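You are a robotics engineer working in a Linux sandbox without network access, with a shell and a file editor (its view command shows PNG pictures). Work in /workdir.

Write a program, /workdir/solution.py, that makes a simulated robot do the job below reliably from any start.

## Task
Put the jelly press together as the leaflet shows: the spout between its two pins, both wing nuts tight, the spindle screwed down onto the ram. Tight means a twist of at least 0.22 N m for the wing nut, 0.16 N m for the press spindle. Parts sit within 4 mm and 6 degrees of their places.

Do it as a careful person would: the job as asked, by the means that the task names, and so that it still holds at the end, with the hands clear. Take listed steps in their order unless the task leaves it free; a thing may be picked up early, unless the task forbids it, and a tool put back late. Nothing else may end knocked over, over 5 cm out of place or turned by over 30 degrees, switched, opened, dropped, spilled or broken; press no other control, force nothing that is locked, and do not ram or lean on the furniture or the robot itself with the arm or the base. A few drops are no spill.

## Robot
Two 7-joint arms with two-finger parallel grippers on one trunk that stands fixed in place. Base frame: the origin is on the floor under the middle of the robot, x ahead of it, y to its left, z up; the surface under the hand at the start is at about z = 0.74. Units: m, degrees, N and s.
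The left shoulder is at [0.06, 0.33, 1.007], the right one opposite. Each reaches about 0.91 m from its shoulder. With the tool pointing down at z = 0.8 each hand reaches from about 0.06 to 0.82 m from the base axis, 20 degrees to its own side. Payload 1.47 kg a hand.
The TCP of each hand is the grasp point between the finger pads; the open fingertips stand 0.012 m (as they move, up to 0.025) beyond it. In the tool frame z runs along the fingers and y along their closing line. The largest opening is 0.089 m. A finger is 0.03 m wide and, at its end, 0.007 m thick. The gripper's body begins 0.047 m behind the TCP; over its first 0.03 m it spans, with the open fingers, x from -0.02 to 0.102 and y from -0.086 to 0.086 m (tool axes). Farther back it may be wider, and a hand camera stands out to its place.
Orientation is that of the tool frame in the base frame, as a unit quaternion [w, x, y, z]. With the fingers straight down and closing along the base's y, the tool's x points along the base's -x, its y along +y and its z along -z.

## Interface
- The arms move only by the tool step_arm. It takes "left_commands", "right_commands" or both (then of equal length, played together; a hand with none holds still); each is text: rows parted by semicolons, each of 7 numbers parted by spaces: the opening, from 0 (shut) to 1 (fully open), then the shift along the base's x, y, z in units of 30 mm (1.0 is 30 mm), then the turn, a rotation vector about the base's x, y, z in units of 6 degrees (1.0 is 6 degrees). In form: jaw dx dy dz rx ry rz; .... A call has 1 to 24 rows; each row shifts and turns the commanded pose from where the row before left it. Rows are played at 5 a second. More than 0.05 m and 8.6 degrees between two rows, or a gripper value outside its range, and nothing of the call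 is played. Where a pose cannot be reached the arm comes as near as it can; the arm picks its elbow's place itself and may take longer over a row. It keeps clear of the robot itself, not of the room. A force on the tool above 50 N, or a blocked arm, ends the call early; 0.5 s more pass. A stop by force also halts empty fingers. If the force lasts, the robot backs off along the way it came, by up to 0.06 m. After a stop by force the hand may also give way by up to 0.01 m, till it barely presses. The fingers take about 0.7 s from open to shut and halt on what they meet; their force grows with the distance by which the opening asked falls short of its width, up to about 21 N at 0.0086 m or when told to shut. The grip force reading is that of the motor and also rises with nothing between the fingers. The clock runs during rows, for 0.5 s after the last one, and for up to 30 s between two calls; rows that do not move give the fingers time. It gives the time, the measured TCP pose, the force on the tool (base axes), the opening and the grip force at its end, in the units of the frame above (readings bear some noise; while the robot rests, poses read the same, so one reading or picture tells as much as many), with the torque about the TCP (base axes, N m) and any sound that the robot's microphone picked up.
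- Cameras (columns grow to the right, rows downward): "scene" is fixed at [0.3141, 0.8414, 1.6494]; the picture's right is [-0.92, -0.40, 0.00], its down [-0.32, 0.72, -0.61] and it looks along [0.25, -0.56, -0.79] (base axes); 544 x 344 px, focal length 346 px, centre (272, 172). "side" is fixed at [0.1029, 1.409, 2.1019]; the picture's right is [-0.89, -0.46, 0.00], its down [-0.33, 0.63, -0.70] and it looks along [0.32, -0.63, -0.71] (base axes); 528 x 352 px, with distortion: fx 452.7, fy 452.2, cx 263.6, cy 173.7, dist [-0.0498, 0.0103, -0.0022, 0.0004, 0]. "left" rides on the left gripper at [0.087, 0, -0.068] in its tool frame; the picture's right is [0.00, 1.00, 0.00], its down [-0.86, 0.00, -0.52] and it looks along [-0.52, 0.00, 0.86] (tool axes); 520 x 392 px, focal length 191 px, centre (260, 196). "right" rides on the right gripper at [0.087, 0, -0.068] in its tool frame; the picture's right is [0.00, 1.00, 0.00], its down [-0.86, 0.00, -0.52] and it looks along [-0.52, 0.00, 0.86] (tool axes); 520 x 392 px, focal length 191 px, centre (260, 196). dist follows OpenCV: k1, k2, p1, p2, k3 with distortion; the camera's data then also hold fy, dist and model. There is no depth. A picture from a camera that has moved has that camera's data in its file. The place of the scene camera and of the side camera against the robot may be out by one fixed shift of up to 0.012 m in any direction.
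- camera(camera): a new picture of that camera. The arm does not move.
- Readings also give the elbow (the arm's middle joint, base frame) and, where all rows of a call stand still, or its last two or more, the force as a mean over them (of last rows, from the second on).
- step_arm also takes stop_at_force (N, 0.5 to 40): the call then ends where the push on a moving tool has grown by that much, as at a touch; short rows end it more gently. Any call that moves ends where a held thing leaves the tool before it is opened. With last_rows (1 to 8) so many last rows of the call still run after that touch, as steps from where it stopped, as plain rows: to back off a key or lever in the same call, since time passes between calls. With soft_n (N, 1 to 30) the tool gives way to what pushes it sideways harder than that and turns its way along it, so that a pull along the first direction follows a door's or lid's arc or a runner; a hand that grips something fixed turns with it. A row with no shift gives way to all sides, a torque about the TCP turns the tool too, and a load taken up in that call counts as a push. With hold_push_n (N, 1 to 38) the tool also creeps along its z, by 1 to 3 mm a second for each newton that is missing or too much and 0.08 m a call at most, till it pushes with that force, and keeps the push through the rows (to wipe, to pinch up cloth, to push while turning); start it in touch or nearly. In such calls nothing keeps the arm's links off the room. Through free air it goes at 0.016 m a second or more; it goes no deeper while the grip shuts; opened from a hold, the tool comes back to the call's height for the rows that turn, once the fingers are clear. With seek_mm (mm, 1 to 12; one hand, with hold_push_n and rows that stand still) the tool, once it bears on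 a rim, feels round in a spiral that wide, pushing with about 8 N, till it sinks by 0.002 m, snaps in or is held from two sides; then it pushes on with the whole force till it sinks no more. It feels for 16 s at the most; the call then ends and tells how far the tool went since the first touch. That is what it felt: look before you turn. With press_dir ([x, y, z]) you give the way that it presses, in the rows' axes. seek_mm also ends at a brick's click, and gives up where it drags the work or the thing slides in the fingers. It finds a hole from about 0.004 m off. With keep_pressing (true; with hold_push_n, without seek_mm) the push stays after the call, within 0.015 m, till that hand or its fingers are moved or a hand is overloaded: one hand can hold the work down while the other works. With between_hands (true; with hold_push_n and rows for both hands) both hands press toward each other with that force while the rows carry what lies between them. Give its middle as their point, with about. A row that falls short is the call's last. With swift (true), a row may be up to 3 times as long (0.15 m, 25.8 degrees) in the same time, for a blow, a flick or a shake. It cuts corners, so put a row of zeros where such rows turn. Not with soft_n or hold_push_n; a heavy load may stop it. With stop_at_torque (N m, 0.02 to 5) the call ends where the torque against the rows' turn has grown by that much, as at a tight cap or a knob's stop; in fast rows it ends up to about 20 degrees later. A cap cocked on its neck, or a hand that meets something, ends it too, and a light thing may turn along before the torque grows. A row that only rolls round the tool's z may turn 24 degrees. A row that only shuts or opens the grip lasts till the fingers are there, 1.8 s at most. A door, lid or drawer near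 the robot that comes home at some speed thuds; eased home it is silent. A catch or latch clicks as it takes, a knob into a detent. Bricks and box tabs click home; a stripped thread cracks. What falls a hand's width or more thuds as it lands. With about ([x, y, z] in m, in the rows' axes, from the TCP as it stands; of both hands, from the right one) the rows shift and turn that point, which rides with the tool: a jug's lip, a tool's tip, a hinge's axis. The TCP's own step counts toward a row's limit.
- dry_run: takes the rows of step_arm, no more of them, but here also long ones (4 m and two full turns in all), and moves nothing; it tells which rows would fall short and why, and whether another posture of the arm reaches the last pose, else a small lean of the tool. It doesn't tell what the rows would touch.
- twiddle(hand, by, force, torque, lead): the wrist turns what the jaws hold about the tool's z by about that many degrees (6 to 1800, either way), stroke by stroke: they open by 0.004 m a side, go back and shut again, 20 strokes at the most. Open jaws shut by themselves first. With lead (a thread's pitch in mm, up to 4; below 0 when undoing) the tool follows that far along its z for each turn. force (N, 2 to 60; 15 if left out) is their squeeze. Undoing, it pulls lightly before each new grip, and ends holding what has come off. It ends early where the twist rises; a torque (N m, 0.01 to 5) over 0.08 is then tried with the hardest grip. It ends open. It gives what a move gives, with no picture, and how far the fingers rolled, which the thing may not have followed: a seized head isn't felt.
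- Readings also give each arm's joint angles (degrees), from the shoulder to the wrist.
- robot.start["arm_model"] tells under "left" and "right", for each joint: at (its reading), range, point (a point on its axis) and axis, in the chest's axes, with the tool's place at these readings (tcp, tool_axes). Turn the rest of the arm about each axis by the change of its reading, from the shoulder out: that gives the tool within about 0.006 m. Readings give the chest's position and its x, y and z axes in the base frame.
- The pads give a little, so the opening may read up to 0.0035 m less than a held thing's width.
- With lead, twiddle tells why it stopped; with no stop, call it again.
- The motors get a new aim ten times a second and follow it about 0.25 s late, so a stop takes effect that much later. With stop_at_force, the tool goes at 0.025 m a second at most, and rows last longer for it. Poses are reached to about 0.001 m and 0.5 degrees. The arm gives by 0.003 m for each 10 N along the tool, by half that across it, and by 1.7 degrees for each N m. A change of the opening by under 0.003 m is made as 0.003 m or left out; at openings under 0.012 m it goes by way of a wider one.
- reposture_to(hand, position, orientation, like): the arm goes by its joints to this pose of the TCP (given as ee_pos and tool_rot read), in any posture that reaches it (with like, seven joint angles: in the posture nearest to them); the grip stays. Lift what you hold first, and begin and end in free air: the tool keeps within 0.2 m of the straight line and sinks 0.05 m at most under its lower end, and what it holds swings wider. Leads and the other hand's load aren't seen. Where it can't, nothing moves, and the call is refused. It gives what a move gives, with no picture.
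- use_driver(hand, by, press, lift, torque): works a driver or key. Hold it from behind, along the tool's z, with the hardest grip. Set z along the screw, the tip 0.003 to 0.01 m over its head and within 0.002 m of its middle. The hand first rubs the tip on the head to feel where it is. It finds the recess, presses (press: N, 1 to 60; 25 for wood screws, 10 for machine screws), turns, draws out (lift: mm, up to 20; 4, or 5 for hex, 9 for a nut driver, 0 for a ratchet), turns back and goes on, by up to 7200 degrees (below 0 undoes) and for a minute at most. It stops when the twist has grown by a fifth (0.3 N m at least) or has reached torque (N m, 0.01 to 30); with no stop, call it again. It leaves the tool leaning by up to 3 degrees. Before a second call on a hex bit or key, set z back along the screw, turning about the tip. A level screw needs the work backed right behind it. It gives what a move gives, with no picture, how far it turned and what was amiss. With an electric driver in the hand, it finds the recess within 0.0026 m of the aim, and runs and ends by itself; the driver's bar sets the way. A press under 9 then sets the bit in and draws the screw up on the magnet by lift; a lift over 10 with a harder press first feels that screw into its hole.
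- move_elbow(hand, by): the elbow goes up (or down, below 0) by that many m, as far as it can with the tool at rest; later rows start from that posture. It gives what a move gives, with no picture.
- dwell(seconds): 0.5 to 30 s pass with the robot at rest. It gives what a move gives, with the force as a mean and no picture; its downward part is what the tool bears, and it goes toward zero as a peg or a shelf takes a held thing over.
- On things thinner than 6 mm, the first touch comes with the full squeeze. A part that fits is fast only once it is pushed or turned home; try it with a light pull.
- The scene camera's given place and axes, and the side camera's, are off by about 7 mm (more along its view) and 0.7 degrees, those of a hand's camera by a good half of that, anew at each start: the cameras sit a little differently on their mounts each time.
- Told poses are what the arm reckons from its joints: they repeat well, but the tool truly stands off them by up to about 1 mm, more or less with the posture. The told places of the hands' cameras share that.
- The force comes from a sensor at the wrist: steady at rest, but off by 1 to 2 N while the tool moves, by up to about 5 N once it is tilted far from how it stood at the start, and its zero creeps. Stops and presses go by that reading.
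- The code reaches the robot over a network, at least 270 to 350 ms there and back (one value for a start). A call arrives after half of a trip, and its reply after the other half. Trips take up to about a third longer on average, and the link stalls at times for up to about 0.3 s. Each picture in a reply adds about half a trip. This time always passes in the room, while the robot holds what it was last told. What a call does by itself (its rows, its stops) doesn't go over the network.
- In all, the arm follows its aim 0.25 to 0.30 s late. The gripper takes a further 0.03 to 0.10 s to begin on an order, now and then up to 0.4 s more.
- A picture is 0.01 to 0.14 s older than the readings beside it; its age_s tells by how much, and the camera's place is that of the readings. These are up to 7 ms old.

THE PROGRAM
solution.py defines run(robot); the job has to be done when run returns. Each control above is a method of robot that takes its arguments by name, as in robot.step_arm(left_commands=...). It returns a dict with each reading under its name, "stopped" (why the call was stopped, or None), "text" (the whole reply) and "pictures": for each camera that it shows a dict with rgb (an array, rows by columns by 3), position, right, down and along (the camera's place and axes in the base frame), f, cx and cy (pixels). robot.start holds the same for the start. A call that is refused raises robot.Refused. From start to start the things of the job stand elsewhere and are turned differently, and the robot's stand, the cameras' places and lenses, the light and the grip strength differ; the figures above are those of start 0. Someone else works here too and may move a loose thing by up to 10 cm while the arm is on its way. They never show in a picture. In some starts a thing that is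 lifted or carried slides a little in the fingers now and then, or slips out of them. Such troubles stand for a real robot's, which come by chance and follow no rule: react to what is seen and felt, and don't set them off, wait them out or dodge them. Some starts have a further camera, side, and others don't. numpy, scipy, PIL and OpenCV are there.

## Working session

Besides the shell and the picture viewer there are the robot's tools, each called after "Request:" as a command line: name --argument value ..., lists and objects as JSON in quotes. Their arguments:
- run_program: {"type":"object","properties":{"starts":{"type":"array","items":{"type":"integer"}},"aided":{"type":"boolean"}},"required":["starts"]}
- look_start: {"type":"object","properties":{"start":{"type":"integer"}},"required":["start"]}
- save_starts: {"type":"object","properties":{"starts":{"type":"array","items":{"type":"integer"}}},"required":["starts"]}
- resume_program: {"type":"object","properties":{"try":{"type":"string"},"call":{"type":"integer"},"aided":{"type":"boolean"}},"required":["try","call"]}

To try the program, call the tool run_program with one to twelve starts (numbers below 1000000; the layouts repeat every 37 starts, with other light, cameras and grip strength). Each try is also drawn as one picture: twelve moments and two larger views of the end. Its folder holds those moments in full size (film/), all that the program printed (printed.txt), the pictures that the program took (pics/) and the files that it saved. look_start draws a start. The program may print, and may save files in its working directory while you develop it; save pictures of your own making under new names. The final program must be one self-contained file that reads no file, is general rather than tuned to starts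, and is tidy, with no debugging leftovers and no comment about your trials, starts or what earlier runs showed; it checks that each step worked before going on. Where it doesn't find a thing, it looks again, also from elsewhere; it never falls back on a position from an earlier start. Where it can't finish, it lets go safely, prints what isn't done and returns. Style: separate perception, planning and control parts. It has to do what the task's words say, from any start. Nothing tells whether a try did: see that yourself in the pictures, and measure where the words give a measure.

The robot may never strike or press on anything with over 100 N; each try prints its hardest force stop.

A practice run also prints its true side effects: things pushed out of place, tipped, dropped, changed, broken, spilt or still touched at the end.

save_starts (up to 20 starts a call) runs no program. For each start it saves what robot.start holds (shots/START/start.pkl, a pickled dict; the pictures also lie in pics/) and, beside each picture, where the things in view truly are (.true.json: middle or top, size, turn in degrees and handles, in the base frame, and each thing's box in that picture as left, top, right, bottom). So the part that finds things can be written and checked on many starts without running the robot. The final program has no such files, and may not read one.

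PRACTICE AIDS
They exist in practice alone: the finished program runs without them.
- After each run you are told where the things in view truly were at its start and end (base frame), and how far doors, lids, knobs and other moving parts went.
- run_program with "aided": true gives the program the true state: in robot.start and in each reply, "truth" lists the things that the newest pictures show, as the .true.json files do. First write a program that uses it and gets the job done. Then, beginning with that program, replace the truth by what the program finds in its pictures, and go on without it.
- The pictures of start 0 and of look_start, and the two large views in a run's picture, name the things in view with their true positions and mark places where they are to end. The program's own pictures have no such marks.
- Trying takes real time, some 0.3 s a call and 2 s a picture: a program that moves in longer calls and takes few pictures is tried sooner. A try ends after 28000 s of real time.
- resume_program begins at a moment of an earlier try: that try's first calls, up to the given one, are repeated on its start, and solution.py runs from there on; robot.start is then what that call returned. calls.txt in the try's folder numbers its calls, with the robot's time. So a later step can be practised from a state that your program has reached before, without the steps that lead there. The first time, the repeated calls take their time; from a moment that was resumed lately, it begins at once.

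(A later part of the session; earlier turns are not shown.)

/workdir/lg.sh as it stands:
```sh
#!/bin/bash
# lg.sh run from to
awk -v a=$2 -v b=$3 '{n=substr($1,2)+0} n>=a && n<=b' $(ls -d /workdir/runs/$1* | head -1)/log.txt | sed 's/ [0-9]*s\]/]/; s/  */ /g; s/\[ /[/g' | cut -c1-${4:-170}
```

Request:
run_program --starts '[532,535,537,540,541,544,546,549,552,555]'

```text
start 532: the program ran to its end; ended at 2079 s after 924 calls; force stops 0; side effects: none; picture: runs/076_start532/film.png
truly, at the start (base frame, m): jelly press stand middle [0.462, 0.587, 0.835], turned 45.0 degrees; juice pan middle [0.106, 0.764, 0.75], turned -51.0 degrees; socket ring middle [0.373, 0.791, 0.749], turned 135.0 degrees; oak stave middle [0.712, 0.128, 0.787], turned 164.0 degrees; oak stave middle [0.548, 0.439, 0.787], turned -43.0 degrees; oak stave middle [0.385, 0.366, 0.787], turned -48.0 degrees; oak stave middle [0.407, 0.398, 0.787], turned 164.0 degrees; oak stave middle [0.837, 0.332, 0.787], turned -98.0 degrees; oak stave middle [0.671, 0.084, 0.787], turned 98.0 degrees; oak stave middle [0.519, 0.178, 0.787], turned 157.0 degrees; oak stave middle [0.628, 0.357, 0.787], turned 14.0 degrees; oak stave middle [0.831, 0.469, 0.787], turned -14.0 degrees; basket hoop middle [0.668, 0.494, 0.748], turned -152.0 degrees; wooden ram middle [0.298, 1.013, 0.788], turned -13.0 degrees; press yoke middle [0.254, 0.481, 0.751], turned 145.0 degrees; thick washer middle [0.672, 0.248, 0.758], turned -45.0 degrees
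truly, at the end (base frame, m): jelly press stand middle [0.462, 0.587, 0.835], turned 45.0 degrees; juice pan middle [0.472, 0.577, 0.782], turned 44.0 degrees; socket ring middle [0.459, 0.587, 0.785], turned 84.0 degrees; oak stave middle [0.517, 0.581, 0.827], turned 84.0 degrees; oak stave middle [0.508, 0.618, 0.827], turned -56.0 degrees; oak stave middle [0.477, 0.641, 0.827], turned -17.0 degrees; oak stave middle [0.428, 0.542, 0.827], turned 144.0 degrees; oak stave middle [0.411, 0.612, 0.827], turned -116.0 degrees; oak stave middle [0.439, 0.638, 0.827], turned -156.0 degrees; oak stave middle [0.465, 0.531, 0.827], turned -177.0 degrees; oak stave middle [0.407, 0.574, 0.827], turned -76.0 degrees; oak stave middle [0.5, 0.547, 0.827], turned 44.0 degrees; basket hoop middle [0.46, 0.585, 0.865], turned 163.0 degrees; wooden ram middle [0.462, 0.587, 0.842], turned -59.0 degrees; press yoke middle [0.462, 0.587, 0.911], turned -135.0 degrees; thick washer middle [0.541, 0.666, 0.918], turned 3.0 degrees
Setback: the pan is not where it was
Setback: the pan was not gripped well
The press is put together.

start 535: the program ran to its end; ended at 2217 s after 923 calls; force stops 0; side effects: none; picture: runs/076_start535/film.png
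truly, at the start (base frame, m): jelly press stand middle [0.648, 0.144, 0.835], turned 179.0 degrees; juice pan middle [0.513, 0.425, 0.75], turned 157.0 degrees; socket ring middle [0.727, 0.345, 0.749], turned -90.0 degrees; oak stave middle [0.386, -0.049, 0.787], turned 94.0 degrees; oak stave middle [0.39, 0.124, 0.787], turned -104.0 degrees; oak stave middle [0.498, 0.002, 0.787], turned 171.0 degrees; oak stave middle [0.463, -0.375, 0.787], turned 161.0 degrees; oak stave middle [0.389, -0.367, 0.787], turned -4.0 degrees; oak stave middle [0.529, -0.397, 0.787], turned -102.0 degrees; oak stave middle [0.7, -0.373, 0.787], turned -140.0 degrees; oak stave middle [0.498, -0.157, 0.795], turned -91.0 degrees; oak stave middle [0.398, -0.239, 0.787], turned 95.0 degrees; basket hoop middle [0.678, -0.074, 0.748], turned -176.0 degrees; wooden ram middle [0.752, 0.511, 0.788], turned -163.0 degrees; press yoke middle [0.434, 0.112, 0.751], turned -90.0 degrees; thick washer middle [0.561, -0.274, 0.758], turned -84.0 degrees
truly, at the end (base frame, m): jelly press stand middle [0.648, 0.144, 0.835], turned 179.0 degrees; juice pan middle [0.648, 0.157, 0.782], turned 178.0 degrees; socket ring middle [0.646, 0.14, 0.785], turned 139.0 degrees; oak stave middle [0.599, 0.115, 0.827], turned 119.0 degrees; oak stave middle [0.593, 0.152, 0.827], turned -101.0 degrees; oak stave middle [0.703, 0.15, 0.827], turned 99.0 degrees; oak stave middle [0.649, 0.198, 0.827], turned -1.0 degrees; oak stave middle [0.665, 0.088, 0.827], turned 19.0 degrees; oak stave middle [0.613, 0.185, 0.827], turned 39.0 degrees; oak stave middle [0.627, 0.09, 0.827], turned 159.0 degrees; oak stave middle [0.696, 0.112, 0.827], turned -121.0 degrees; oak stave middle [0.685, 0.184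, 0.827], turned 139.0 degrees; basket hoop middle [0.65, 0.141, 0.865], turned -142.0 degrees; wooden ram middle [0.648, 0.141, 0.842], turned 176.0 degrees; press yoke middle [0.647, 0.145, 0.911], turned -1.0 degrees; thick washer middle [0.759, 0.141, 0.918], turned -117.0 degrees
The press is put together.

start 537: the program ran to its end; ended at 2303 s after 947 calls; force stops 0; side effects: none; picture: runs/076_start537/film.png
truly, at the start (base frame, m): jelly press stand middle [0.627, 0.21, 0.835], turned -176.0 degrees; juice pan middle [0.449, 0.517, 0.75], turned 93.0 degrees; socket ring middle [0.669, 0.511, 0.749], turned -85.0 degrees; oak stave middle [0.327, 0.081, 0.787], turned -22.0 degrees; oak stave middle [0.459, 0.138, 0.787], turned 78.0 degrees; oak stave middle [0.551, -0.04, 0.787], turned -130.0 degrees; oak stave middle [0.341, -0.081, 0.787], turned 128.0 degrees; oak stave middle [0.335, -0.152, 0.787], turned 80.0 degrees; oak stave middle [0.45, -0.23, 0.787], turned -98.0 degrees; oak stave middle [0.386, 0.111, 0.787], turned -17.0 degrees; oak stave middle [0.447, 0.281, 0.787], turned 141.0 degrees; oak stave middle [0.377, -0.257, 0.787], turned -164.0 degrees; basket hoop middle [0.692, -0.013, 0.748], turned 85.0 degrees; wooden ram middle [0.708, 0.67, 0.788], turned 81.0 degrees; press yoke middle [0.385, 0.269, 0.751], turned -93.0 degrees; thick washer middle [0.501, -0.15, 0.758], turned -90.0 degrees
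truly, at the end (base frame, m): jelly press stand middle [0.627, 0.21, 0.835], turned -176.0 degrees; juice pan middle [0.625, 0.225, 0.782], turned -176.0 degrees; socket ring middle [0.627, 0.213, 0.785], turned -16.0 degrees; oak stave middle [0.587, 0.251, 0.827], turned 44.0 degrees; oak stave middle [0.57, 0.217, 0.827], turned 84.0 degrees; oak stave middle [0.676, 0.187, 0.827], turned 64.0 degrees; oak stave middle [0.659, 0.256, 0.827], turned 144.0 degrees; oak stave middle [0.611, 0.157, 0.827], turned 164.0 degrees; oak stave middle [0.649, 0.16, 0.827], turned 24.0 degrees; oak stave middle [0.579, 0.179, 0.827], turned -56.0 degrees; oak stave middle [0.68, 0.224, 0.827], turned -76.0 degrees; oak stave middle [0.622, 0.267, 0.827], turned 4.0 degrees; basket hoop middle [0.625, 0.21, 0.865], turned 144.0 degrees; wooden ram middle [0.627, 0.212, 0.842], turned 175.0 degrees; press yoke middle [0.626, 0.21, 0.911], turned 4.0 degrees; thick washer middle [0.516, 0.202, 0.918], turned -52.0 degrees
Setback: the nut slipped out of the fingers
Setback: the nut slipped out of the fingers
Setback: the nut slipped out of the fingers
Setback: the nut slipped out of the fingers
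The press is put together.

start 540: the program ran to its end; ended at 2756 s after 1131 calls; force stops 0; side effects: none; picture: runs/076_start540/film.png
truly, at the start (base frame, m): jelly press stand middle [0.639, 0.173, 0.835], turned -88.0 degrees; juice pan middle [0.496, 0.438, 0.75], turned -82.0 degrees; socket ring middle [0.787, 0.453, 0.749], turned -86.0 degrees; oak stave middle [0.496, 0.04, 0.787], turned 99.0 degrees; oak stave middle [0.496, 0.226, 0.787], turned -107.0 degrees; oak stave middle [0.387, 0.119, 0.787], turned -157.0 degrees; oak stave middle [0.598, -0.17, 0.787], turned 93.0 degrees; oak stave middle [0.568, -0.328, 0.787], turned 121.0 degrees; oak stave middle [0.59, -0.061, 0.787], turned 57.0 degrees; oak stave middle [0.426, -0.329, 0.787], turned -121.0 degrees; oak stave middle [0.392, 0.046, 0.787], turned 77.0 degrees; oak stave middle [0.63, -0.347, 0.787], turned -70.0 degrees; basket hoop middle [0.717, -0.116, 0.748], turned -106.0 degrees; wooden ram middle [0.704, 0.649, 0.788], turned -136.0 degrees; press yoke middle [0.438, 0.128, 0.751], turned -90.0 degrees; thick washer middle [0.551, -0.25, 0.758], turned -90.0 degrees
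truly, at the end (base frame, m): jelly press stand middle [0.639, 0.173, 0.835], turned -88.0 degrees; juice pan middle [0.625, 0.172, 0.782], turned -88.0 degrees; socket ring middle [0.637, 0.174, 0.785], turned 72.0 degrees; oak stave middle [0.631, 0.117, 0.827], turned -8.0 degrees; oak stave middle [0.628, 0.228, 0.827], turned 11.0 degrees; oak stave middle [0.666, 0.222, 0.827], turned 152.0 degrees; oak stave middle [0.692, 0.194, 0.827], turned -68.0 degrees; oak stave middle [0.583, 0.171, 0.827], turned -88.0 degrees; oak stave middle [0.669, 0.126, 0.827], turned -148.0 degrees; oak stave middle [0.596, 0.208, 0.827], turned 52.0 degrees; oak stave middle [0.598, 0.136, 0.827], turned 131.0 degrees; oak stave middle [0.693, 0.156, 0.827], turned 72.0 degrees; basket hoop middle [0.637, 0.174, 0.865], turned 72.0 degrees; wooden ram middle [0.64, 0.171, 0.842], turned -50.0 degrees; press yoke middle [0.639, 0.173, 0.911], turned 92.0 degrees; thick washer middle [0.643, 0.062, 0.918], turned 34.0 degrees
Setback: the ram is not where it was
Setback: the ram slipped out of the fingers
Setback: the washer slipped out of the fingers
The press is put together.

start 541: the program ran to its end; ended at 2892 s after 1154 calls; force stops 0; side effects: none; picture: runs/076_start541/film.png
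truly, at the start (base frame, m): jelly press stand middle [0.665, 0.1, 0.835], turned -90.0 degrees; juice pan middle [0.549, 0.366, 0.75], turned 91.0 degrees; socket ring middle [0.797, 0.365, 0.749], turned -89.0 degrees; oak stave middle [0.426, -0.235, 0.787], turned 129.0 degrees; oak stave middle [0.519, -0.053, 0.787], turned -178.0 degrees; oak stave middle [0.585, -0.104, 0.795], turned -90.0 degrees; oak stave middle [0.471, -0.055, 0.787], turned 176.0 degrees; oak stave middle [0.618, -0.247, 0.746], turned 87.0 degrees; oak stave middle [0.834, 0.064, 0.787], turned 126.0 degrees; oak stave middle [0.587, -0.414, 0.787], turned 178.0 degrees; oak stave middle [0.51, -0.409, 0.787], turned -6.0 degrees; oak stave middle [0.669, -0.383, 0.787], turned -142.0 degrees; basket hoop middle [0.75, -0.141, 0.748], turned -82.0 degrees; wooden ram middle [0.655, 0.572, 0.788], turned -11.0 degrees; press yoke middle [0.473, 0.118, 0.751], turned -79.0 degrees; thick washer middle [0.601, -0.3, 0.758], turned -90.0 degrees
truly, at the end (base frame, m): jelly press stand middle [0.665, 0.1, 0.835], turned -90.0 degrees; juice pan middle [0.652, 0.1, 0.782], turned -90.0 degrees; socket ring middle [0.669, 0.1, 0.785], turned -90.0 degrees; oak stave middle [0.658, 0.045, 0.827], turned -10.0 degrees; oak stave middle [0.695, 0.149, 0.827], turned 150.0 degrees; oak stave middle [0.657, 0.155, 0.827], turned 10.0 degrees; oak stave middle [0.695, 0.052, 0.827], turned -150.0 degrees; oak stave middle [0.611, 0.1, 0.827], turned -90.0 degrees; oak stave middle [0.624, 0.136, 0.827], turned 50.0 degrees; oak stave middle [0.72, 0.119, 0.827], turned -70.0 degrees; oak stave middle [0.72, 0.081, 0.827], turned 70.0 degrees; oak stave middle [0.625, 0.064, 0.827],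 turned -50.0 degrees; basket hoop middle [0.669, 0.102, 0.865], turned -50.0 degrees; wooden ram middle [0.667, 0.101, 0.842], turned -140.0 degrees; press yoke middle [0.666, 0.099, 0.911], turned 90.0 degrees; thick washer middle [0.665, -0.013, 0.918], turned 179.0 degrees
Setback: the stave was not gripped well
Setback: the stave was not gripped well
Setback: the nut slipped out of the fingers
The press is put together.

start 544: the program ran to its end; ended at 2589 s after 1071 calls; force stops 0; side effects: none; picture: runs/076_start544/film.png
truly, at the start (base frame, m): jelly press stand middle [0.649, 0.271, 0.835], turned -173.0 degrees; juice pan middle [0.465, 0.537, 0.75], turned -4.0 degrees; socket ring middle [0.667, 0.495, 0.749], turned -79.0 degrees; oak stave middle [0.376, 0.027, 0.787], turned 65.0 degrees; oak stave middle [0.394, -0.109, 0.755], turned -97.0 degrees; oak stave middle [0.475, 0.198, 0.787], turned 91.0 degrees; oak stave middle [0.575, -0.242, 0.787], turned -33.0 degrees; oak stave middle [0.56, 0.101, 0.787], turned -172.0 degrees; oak stave middle [0.787, -0.17, 0.787], turned -14.0 degrees; oak stave middle [0.592, -0.077, 0.787], turned -173.0 degrees; oak stave middle [0.391, 0.165, 0.787], turned 108.0 degrees; oak stave middle [0.389, 0.098, 0.787], turned 177.0 degrees; basket hoop middle [0.698, -0.007, 0.748], turned 4.0 degrees; wooden ram middle [0.676, 0.656, 0.788], turned -157.0 degrees; press yoke middle [0.435, 0.25, 0.751], turned -90.0 degrees; thick washer middle [0.565, -0.149, 0.758], turned -91.0 degrees
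truly, at the end (base frame, m): jelly press stand middle [0.649, 0.271, 0.835], turned -173.0 degrees; juice pan middle [0.648, 0.286, 0.782], turned -173.0 degrees; socket ring middle [0.647, 0.27, 0.785], turned 107.0 degrees; oak stave middle [0.68, 0.318, 0.827], turned 147.0 degrees; oak stave middle [0.642, 0.326, 0.827], turned 8.0 degrees; oak stave middle [0.593, 0.274, 0.827], turned 87.0 degrees; oak stave middle [0.636, 0.216, 0.827], turned -13.0 degrees; oak stave middle [0.703, 0.287, 0.827], turned 107.0 degrees; oak stave middle [0.675, 0.221, 0.827], turned 27.0 degrees; oak stave middle [0.701, 0.249, 0.827], turned 67.0 degrees; oak stave middle [0.605, 0.237, 0.827], turned 127.0 degrees; oak stave middle [0.608, 0.309, 0.827], turned -133.0 degrees; basket hoop middle [0.647, 0.271, 0.865], turned 68.0 degrees; wooden ram middle [0.649, 0.271, 0.842], turned 60.0 degrees; press yoke middle [0.649, 0.271, 0.911], turned 7.0 degrees; thick washer middle [0.761, 0.284, 0.918], turned -55.0 degrees
Setback: the stave slipped out of the fingers
Setback: the nut slipped out of the fingers
The press is put together.

start 546: the program ran to its end; ended at 2628 s after 1074 calls; force stops 0; side effects: none; picture: runs/076_start546/film.png
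truly, at the start (base frame, m): jelly press stand middle [0.548, 0.257, 0.835], turned -88.0 degrees; juice pan middle [0.413, 0.553, 0.75], turned -30.0 degrees; socket ring middle [0.677, 0.509, 0.749], turned -156.0 degrees; oak stave middle [0.49, -0.255, 0.787], turned 155.0 degrees; oak stave middle [0.71, 0.1, 0.787], turned 172.0 degrees; oak stave middle [0.703, 0.234, 0.787], turned -33.0 degrees; oak stave middle [0.346, -0.053, 0.787], turned -58.0 degrees; oak stave middle [0.546, -0.091, 0.787], turned -11.0 degrees; oak stave middle [0.479, -0.302, 0.787], turned -63.0 degrees; oak stave middle [0.389, -0.044, 0.795], turned -90.0 degrees; oak stave middle [0.331, 0.07, 0.787], turned -32.0 degrees; oak stave middle [0.718, -0.259, 0.787], turned 71.0 degrees; basket hoop middle [0.61, 0.033, 0.748], turned -90.0 degrees; wooden ram middle [0.724, 0.695, 0.788], turned -79.0 degrees; press yoke middle [0.389, 0.242, 0.751], turned -96.0 degrees; thick washer middle [0.481, -0.154, 0.758], turned -91.0 degrees
truly, at the end (base frame, m): jelly press stand middle [0.548, 0.257, 0.835], turned -88.0 degrees; juice pan middle [0.535, 0.257, 0.782], turned -88.0 degrees; socket ring middle [0.55, 0.255, 0.785], turned -167.0 degrees; oak stave middle [0.603, 0.24, 0.827], turned -107.0 degrees; oak stave middle [0.601, 0.279, 0.827], turned 113.0 degrees; oak stave middle [0.537, 0.312, 0.827], turned 13.0 degrees; oak stave middle [0.505, 0.291, 0.827], turned -127.0 degrees; oak stave middle [0.575, 0.307, 0.827], turned -27.0 degrees; oak stave middle [0.508, 0.219, 0.827], turned 133.0 degrees; oak stave middle [0.581, 0.21, 0.827], turned 33.0 degrees; oak stave middle [0.543, 0.202, 0.827], turned 173.0 degrees; oak stave middle [0.494, 0.254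, 0.827], turned -87.0 degrees; basket hoop middle [0.55, 0.259, 0.865], turned -7.0 degrees; wooden ram middle [0.55, 0.256, 0.842], turned -56.0 degrees; press yoke middle [0.549, 0.257, 0.911], turned 92.0 degrees; thick washer middle [0.544, 0.368, 0.918], turned -174.0 degrees
Setback: the spindle was not gripped well
Setback: the spindle does not go in
The press is put together.

start 549: the program ran to its end; ended at 2356 s after 964 calls; force stops 0; side effects: none; picture: runs/076_start549/film.png
truly, at the start (base frame, m): jelly press stand middle [0.665, 0.3, 0.835], turned -90.0 degrees; juice pan middle [0.544, 0.595, 0.75], turned -84.0 degrees; socket ring middle [0.785, 0.583, 0.749], turned -85.0 degrees; oak stave middle [0.487, 0.088, 0.795], turned -86.0 degrees; oak stave middle [0.51, 0.16, 0.787], turned 79.0 degrees; oak stave middle [0.598, 0.143, 0.787], turned 2.0 degrees; oak stave middle [0.445, 0.156, 0.787], turned 78.0 degrees; oak stave middle [0.497, -0.215, 0.787], turned -79.0 degrees; oak stave middle [0.436, -0.213, 0.787], turned -78.0 degrees; oak stave middle [0.65, -0.041, 0.787], turned 172.0 degrees; oak stave middle [0.538, -0.199, 0.787], turned -83.0 degrees; oak stave middle [0.721, -0.022, 0.787], turned 0.0 degrees; basket hoop middle [0.723, 0.073, 0.748], turned -92.0 degrees; wooden ram middle [0.81, 0.781, 0.788], turned 0.0 degrees; press yoke middle [0.474, 0.328, 0.751], turned -91.0 degrees; thick washer middle [0.601, -0.1, 0.758], turned -90.0 degrees
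truly, at the end (base frame, m): jelly press stand middle [0.665, 0.3, 0.835], turned -90.0 degrees; juice pan middle [0.65, 0.3, 0.782], turned -90.0 degrees; socket ring middle [0.664, 0.298, 0.785], turned 149.0 degrees; oak stave middle [0.693, 0.251, 0.827], turned 29.0 degrees; oak stave middle [0.655, 0.245, 0.827], turned -11.0 degrees; oak stave middle [0.657, 0.355, 0.827], turned -171.0 degrees; oak stave middle [0.694, 0.348, 0.827], turned 149.0 degrees; oak stave middle [0.718, 0.28, 0.827], turned 69.0 degrees; oak stave middle [0.623, 0.337, 0.827], turned -131.0 degrees; oak stave middle [0.622, 0.265, 0.827], turned -52.0 degrees; oak stave middle [0.719, 0.318, 0.827], turned -71.0 degrees; oak stave middle [0.61, 0.301, 0.827], turned -91.0 degrees; basket hoop middle [0.668, 0.299, 0.865], turned -91.0 degrees; wooden ram middle [0.668, 0.299, 0.842], turned -100.0 degrees; press yoke middle [0.666, 0.3, 0.911], turned 90.0 degrees; thick washer middle [0.665, 0.412, 0.918], turned -147.0 degrees
Setback: the ring is not where it was
The press is put together.

start 552: the program ran to its end; ended at 2386 s after 998 calls; force stops 0; side effects: none; picture: runs/076_start552/film.png
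truly, at the start (base frame, m): jelly press stand middle [0.616, 0.128, 0.835], turned -90.0 degrees; juice pan middle [0.492, 0.439, 0.75], turned -89.0 degrees; socket ring middle [0.699, 0.452, 0.749], turned -101.0 degrees; oak stave middle [0.384, -0.198, 0.787], turned -123.0 degrees; oak stave middle [0.502, 0.299, 0.787], turned 23.0 degrees; oak stave middle [0.461, 0.152, 0.787], turned 66.0 degrees; oak stave middle [0.521, -0.203, 0.751], turned 83.0 degrees; oak stave middle [0.397, -0.32, 0.787], turned -9.0 degrees; oak stave middle [0.759, 0.118, 0.787], turned 74.0 degrees; oak stave middle [0.473, 0.089, 0.787], turned 169.0 degrees; oak stave middle [0.446, -0.37, 0.787], turned -54.0 degrees; oak stave middle [0.59, -0.33, 0.787], turned -128.0 degrees; basket hoop middle [0.722, -0.114, 0.748], turned 95.0 degrees; wooden ram middle [0.69, 0.675, 0.788], turned 154.0 degrees; press yoke middle [0.39, 0.159, 0.751], turned -84.0 degrees; thick washer middle [0.553, -0.252, 0.758], turned -90.0 degrees
truly, at the end (base frame, m): jelly press stand middle [0.616, 0.128, 0.835], turned -90.0 degrees; juice pan middle [0.6, 0.129, 0.782], turned -91.0 degrees; socket ring middle [0.616, 0.127, 0.785], turned -171.0 degrees; oak stave middle [0.645, 0.177, 0.827], turned -31.0 degrees; oak stave middle [0.643, 0.08, 0.827], turned 29.0 degrees; oak stave middle [0.607, 0.184, 0.827], turned -171.0 degrees; oak stave middle [0.668, 0.147, 0.827], turned 109.0 degrees; oak stave middle [0.572, 0.094, 0.827], turned 129.0 degrees; oak stave middle [0.559, 0.13, 0.827], turned -91.0 degrees; oak stave middle [0.605, 0.074, 0.827], turned 169.0 degrees; oak stave middle [0.668, 0.109, 0.827], turned 69.0 degrees; oak stave middle [0.574, 0.166, 0.827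], turned 49.0 degrees; basket hoop middle [0.616, 0.127, 0.865], turned -171.0 degrees; wooden ram middle [0.616, 0.128, 0.842], turned 123.0 degrees; press yoke middle [0.616, 0.128, 0.911], turned 90.0 degrees; thick washer middle [0.616, 0.24, 0.918], turned -93.0 degrees
The press is put together.

start 555: the program ran to its end; ended at 2461 s after 983 calls; force stops 0; side effects: none; picture: runs/076_start555/film.png
truly, at the start (base frame, m): jelly press stand middle [0.703, 0.205, 0.835], turned -10.0 degrees; juice pan middle [0.55, 0.505, 0.75], turned 171.0 degrees; socket ring middle [0.797, 0.439, 0.749], turned 174.0 degrees; oak stave middle [0.504, 0.053, 0.787], turned 27.0 degrees; oak stave middle [0.442, 0.063, 0.787], turned 38.0 degrees; oak stave middle [0.793, -0.153, 0.787], turned -117.0 degrees; oak stave middle [0.441, -0.061, 0.787], turned -76.0 degrees; oak stave middle [0.454, 0.175, 0.787], turned -98.0 degrees; oak stave middle [0.5, -0.167, 0.787], turned 179.0 degrees; oak stave middle [0.555, -0.16, 0.787], turned -168.0 degrees; oak stave middle [0.629, -0.044, 0.787], turned 80.0 degrees; oak stave middle [0.681, -0.136, 0.787], turned 104.0 degrees; basket hoop middle [0.741, -0.021, 0.748], turned -97.0 degrees; wooden ram middle [0.852, 0.636, 0.788], turned -161.0 degrees; press yoke middle [0.504, 0.225, 0.751], turned -94.0 degrees; thick washer middle [0.608, -0.244, 0.758], turned -80.0 degrees
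truly, at the end (base frame, m): jelly press stand middle [0.703, 0.205, 0.835], turned -10.0 degrees; juice pan middle [0.701, 0.19, 0.782], turned -10.0 degrees; socket ring middle [0.702, 0.204, 0.785], turned 110.0 degrees; oak stave middle [0.756, 0.223, 0.828], turned 110.0 degrees; oak stave middle [0.661, 0.24, 0.827], turned -130.0 degrees; oak stave middle [0.693, 0.149, 0.827], turned -10.0 degrees; oak stave middle [0.732, 0.156, 0.827], turned -150.0 degrees; oak stave middle [0.647, 0.204, 0.827], turned -90.0 degrees; oak stave middle [0.66, 0.168, 0.827], turned 130.0 degrees; oak stave middle [0.732, 0.253, 0.827], turned -30.0 degrees; oak stave middle [0.756, 0.185, 0.828], turned 70.0 degrees; oak stave middle [0.694, 0.26, 0.827], turned 10.0 degrees; basket hoop middle [0.705, 0.205, 0.865], turned -50.0 degrees; wooden ram middle [0.703, 0.203, 0.842], turned 170.0 degrees; press yoke middle [0.704, 0.205, 0.911], turned -10.0 degrees; thick washer middle [0.813, 0.185, 0.918], turned -59.0 degrees
Setback: the nut was not gripped well
Setback: the nut was not gripped well
Setback: the nut was not gripped well
Setback: the nut was not gripped well
Setback: the nut was not gripped well
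Setback: the nut was not gripped well
Setback: the nut was not gripped well
Setback: the nut was not gripped well
Setback: the nut was not gripped well
Setback: the nut was not gripped well
Stopped: the next part can't be got into its place
Not done: nut, spindle
```

```bash
cd /workdir; grep -c "TIGHT.*True" runs/076_*/log.txt | sed 's/.*start//; s/.log.txt//' | tr '\n' ' '; echo; grep "LOST\|TAKE.*nut\|found nut\|no route\|RELAY\|PUSH" runs/076_start555/log.txt | awk -F'[][ ]' '$2>600' | sed 's/  */ /g' | grep -v "not gripped" | cut -c1-125
```

```text
532:3 535:3 537:3 540:3 541:3 544:3 546:3 549:3 552:3 555:0 
[612 118s] found nut [((0.66), ([ 0.504, -0.262, 0.759]), 0), ((0.44), ([ 0.553, -0.268, 0.755]), 105), ((0.22), ([ 0.481, -0
[612 119s] TAKE left nut [ 0.504 -0.262 0.759] tilt 0 lean 27 width 0.003 opening 0.025
[639 121s] found nut [((0.65), ([ 0.504, -0.262, 0.759]), 0)]
[639 122s] TAKE left nut [ 0.504 -0.262 0.759] tilt 0 lean 27 width 0.003 opening 0.025
[668 124s] found nut [((0.66), ([ 0.504, -0.262, 0.759]), 0)]
[668 137s] PUSH right nut [ 0.504 -0.262 0.759] [-0.004 0.025 0. ]
[687 138s] found nut [((0.66), ([ 0.5 , -0.24 , 0.759]), 0)]
[687 140s] TAKE left nut [ 0.5 -0.24 0.759] tilt 0 lean 27 width 0.003 opening 0.025
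[714 141s] found nut [((0.66), ([ 0.5 , -0.24 , 0.759]), 0)]
[714 142s] TAKE left nut [ 0.5 -0.24 0.759] tilt 0 lean 27 width 0.003 opening 0.025
[743 144s] found nut [((0.65), ([ 0.5 , -0.24 , 0.759]), 0)]
[743 145s] TAKE left nut [ 0.5 -0.24 0.759] tilt 0 lean 27 width 0.003 opening 0.025
[770 147s] found nut [((0.66), ([ 0.5 , -0.24 , 0.759]), 0)]
[770 151s] TAKE right nut [ 0.5 -0.24 0.759] tilt 0 lean 0 width 0.045 opening 0.067
[793 152s] RELAY to [0.508 0.123 0.74 ] 0.000
[793 153s] TAKE left nut [0.509 0.123 0.751] tilt 0 lean 27 width 0.003 opening 0.025
[820 154s] found nut [((0.65), ([0.508, 0.124, 0.751]), 0)]
[820 155s] TAKE left nut [0.508 0.124 0.751] tilt 0 lean 27 width 0.003 opening 0.025
[847 156s] found nut [((0.66), ([0.508, 0.124, 0.751]), 0)]
[847 158s] TAKE left nut [0.508 0.124 0.751] tilt 0 lean 27 width 0.003 opening 0.025
[874 159s] found nut [((0.66), ([0.508, 0.124, 0.751]), 0)]
[876 163s] TAKE right nut [0.508 0.124 0.751] tilt 0 lean 0 width 0.045 opening 0.067
[898 164s] RELAY to [0.508 0.123 0.74 ] 0.000
[898 165s] TAKE left nut [0.509 0.123 0.751] tilt 0 lean 27 width 0.003 opening 0.025
[927 166s] found nut [((0.66), ([0.509, 0.124, 0.751]), 0)]
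[929 168s] TAKE left nut [0.509 0.124 0.751] tilt 0 lean 27 width 0.003 opening 0.025
[956 169s] found nut [((0.66), ([0.508, 0.124, 0.751]), 0)]
[956 173s] TAKE right nut [0.508 0.124 0.751] tilt 0 lean 0 width 0.045 opening 0.067
[978 173s] RELAY to [0.508 0.123 0.74 ] 0.000
```

```bash
cd /workdir && ./lg.sh 076_start555 605 630 220; ls runs/076_start555/ck_* | tail -30
```

```text
[606] . r 14x[-17.5 -11.4 0.8 -0.3 0.1 65.3] p [495.5 -252.8 839.9] F [-0.6, -1.3, -1.4] T [0.18, -0.1, 0.01] w88.4 g0 
[608] . r 22x[11. -17. 27.2 0.2 0.3 -148.5] p [505.6 -271. 867.5] F [-1.0, -1.5, -1.6] T [0.21, -0.16, 0.01] w88.4 g0 
[609] . r 16x[8. -9.9 -27.7 -0.1 0.2 -96.7] p [513.1 -281.3 839.7] F [-0.8, -1.4, -1.7] T [0.21, -0.13, 0.01] w88.4 g0 
[611] . r 17x[20.5 20.1 0. -0. 0.2 90.2] p [533.1 -260.7 840.3] F [-0.7, -1.4, -1.9] T [0.2, -0.12, 0.0] w88.4 g0 
[612] recheck board 0.350 0.620 [0.607 1.235 0. ]
[612] found nut [((0.66), ([0.504, -0.262, 0.759]), 0), ((0.44), ([0.553, -0.268, 0.755]), 105), ((0.22), ([0.481, -0.111, 0.773]), 76)]
[612] TAKE left nut [0.504 -0.262 0.759] tilt 0 lean 27 width 0.003 opening 0.025
[613] . r 22x[-212. -263. 239.4 0.2 -0.2 45.2] p [321.5 -524.2 1079.3] F [-1.0, -1.5, -1.6] T [0.22, -0.16, 0.01] w88.4 g0 
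[614] . r 2x[-21.6 -25.8 0.4 0. 0. 5. ] p [299.3 -549.5 1080.5] F [-0.9, -1.4, -1.7] T [0.2, -0.13, 0.0] w88.4 g0 
[615] . r 2x[0.6 -0.5 -0.8 -0.3 0. -0.2] {'stop_at_force': 10} p [300.1 -550.4 1079.2] F [-0.8, -1.4, -1.5] T [0.21, -0.14, 0.01] w88.4 g0 
[616] . l 22x[177.9 -706.2 0. -22.5 -9.2 -26. ] p [479.9 -154.9 1080.1] F [-0.1, -0.1, -1.2] T [-0.04, -0.05, 0.01] w25.5 g0 
[617] . l 4x[23.8 -103. 0.2 -3. -2.1 -3.5] p [503.2 -258.6 1080. ] F [0.0, -0.7, -1.0] T [0.03, -0.03, 0.0] w25.5 g0 
[618] confirm nut 0.670 [0.434 0.434 0. ] 0.710 [0.696 0.933 -0.007] [0. 0. -0.121]
[619] . l 3x[0.4 0.7 0. -0.2 -0. -0.3] p [503.5 -258.1 1080.2] F [-0.1, -0.3, -0.8] T [-0.01, -0.04, 0.01] w25.5 g0 
[620] . l 15x[0.1 0.2 -270. -0.1 -0.1 0.2] {'stop_at_force': 10} p [503.2 -257.7 809.9] F [-0.1, -0.3, -1.0] T [-0.02, -0.04, 0.01] w25.5 g0 
[621] confirm nut 0.560 [0.151 0.44 0. ] 0.600 [0.003 1.214 -0.204] [0. 0. 0.542]
[622] . l 3x[1.2 1.5 -3.2 0.2 0. 0.7] p [504.2 -256.4 807.1] F [-0.2, -0.2, -0.8] T [-0.01, -0.05, 0.01] w25.5 g0 
[623] . l 6x[0.2 0.2 -18. 0.2 0.2 0.2] {'stop_at_force': 4} p [505. -256.2 788.9] F [-0.2, 0.0, -0.8] T [-0.03, -0.05, 0.02] w25.5 g0 
[624] . l 3x[0. 0. 0. 0. 0. 0.] p [505. -256.1 788.9] F [-0.3, 0.0, -0.9] T [-0.04, -0.07, 0.02] w0.0 g23 
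[625] . l 3x[0. 0. 0. 0. 0. 0.] p [505. -256.2 788.9] F [-0.3, 0.0, -0.9] T [-0.04, -0.07, 0.02] w24.9 g0 
[626] . l 5x[0. 0. 21.5 0. 0. 0. ] p [504.7 -256.6 810.5] F [-0.1, 0.0, -1.1] T [-0.06, -0.05, 0.01] w24.9 g0 
[626] LOST the nut was not gripped well
[626] CHECKPOINT ['nut']
[627] . l 22x[-68.1 268.6 269.4 8.1 5.3 9.1] p [437. 13.2 1078.6] F [0.0, -0.1, -0.9] T [-0.01, -0.03, 0.01] w24.9 g0 
[628] . l 17x[-136.5 536. 1.3 17.3 6.3 19.4] p [300.3 549.6 1080.5] F [-0.2, 0.3, -0.8] T [-0.03, -0.05, 0.0] w24.9 g0 
[629] . l 2x[0.2 -0.4 -0.6 -0.3 -0.5 0.1] {'stop_at_force': 10} p [300.3 548.5 1080.5] F [-0.1, 0.5, -0.7] T [-0.05, -0.04, -0.01] w24.9 g0 
[630] . r 22x[205.1 310.8 -192.4 -0.1 -0.1 39.7] p [505. -238.6 887.1] F [-1.2, -1.3, -1.5] T [0.2, -0.2, 0.01] w88.4 g0 
runs/076_start555/ck_320.pkl
runs/076_start555/ck_350.pkl
runs/076_start555/ck_375.pkl
runs/076_start555/ck_403.pkl
runs/076_start555/ck_427.pkl
runs/076_start555/ck_43.pkl
runs/076_start555/ck_436.pkl
runs/076_start555/ck_458.pkl
runs/076_start555/ck_482.pkl
runs/076_start555/ck_51.pkl
runs/076_start555/ck_517.pkl
runs/076_start555/ck_541.pkl
runs/076_start555/ck_569.pkl
runs/076_start555/ck_598.pkl
runs/076_start555/ck_626.pkl
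runs/076_start555/ck_655.pkl
runs/076_start555/ck_687.pkl
runs/076_start555/ck_701.pkl
runs/076_start555/ck_730.pkl
runs/076_start555/ck_757.pkl
runs/076_start555/ck_793.pkl
runs/076_start555/ck_80.pkl
runs/076_start555/ck_806.pkl
runs/076_start555/ck_833.pkl
runs/076_start555/ck_86.pkl
runs/076_start555/ck_860.pkl
runs/076_start555/ck_898.pkl
runs/076_start555/ck_913.pkl
runs/076_start555/ck_942.pkl
runs/076_start555/ck_978.pkl
```

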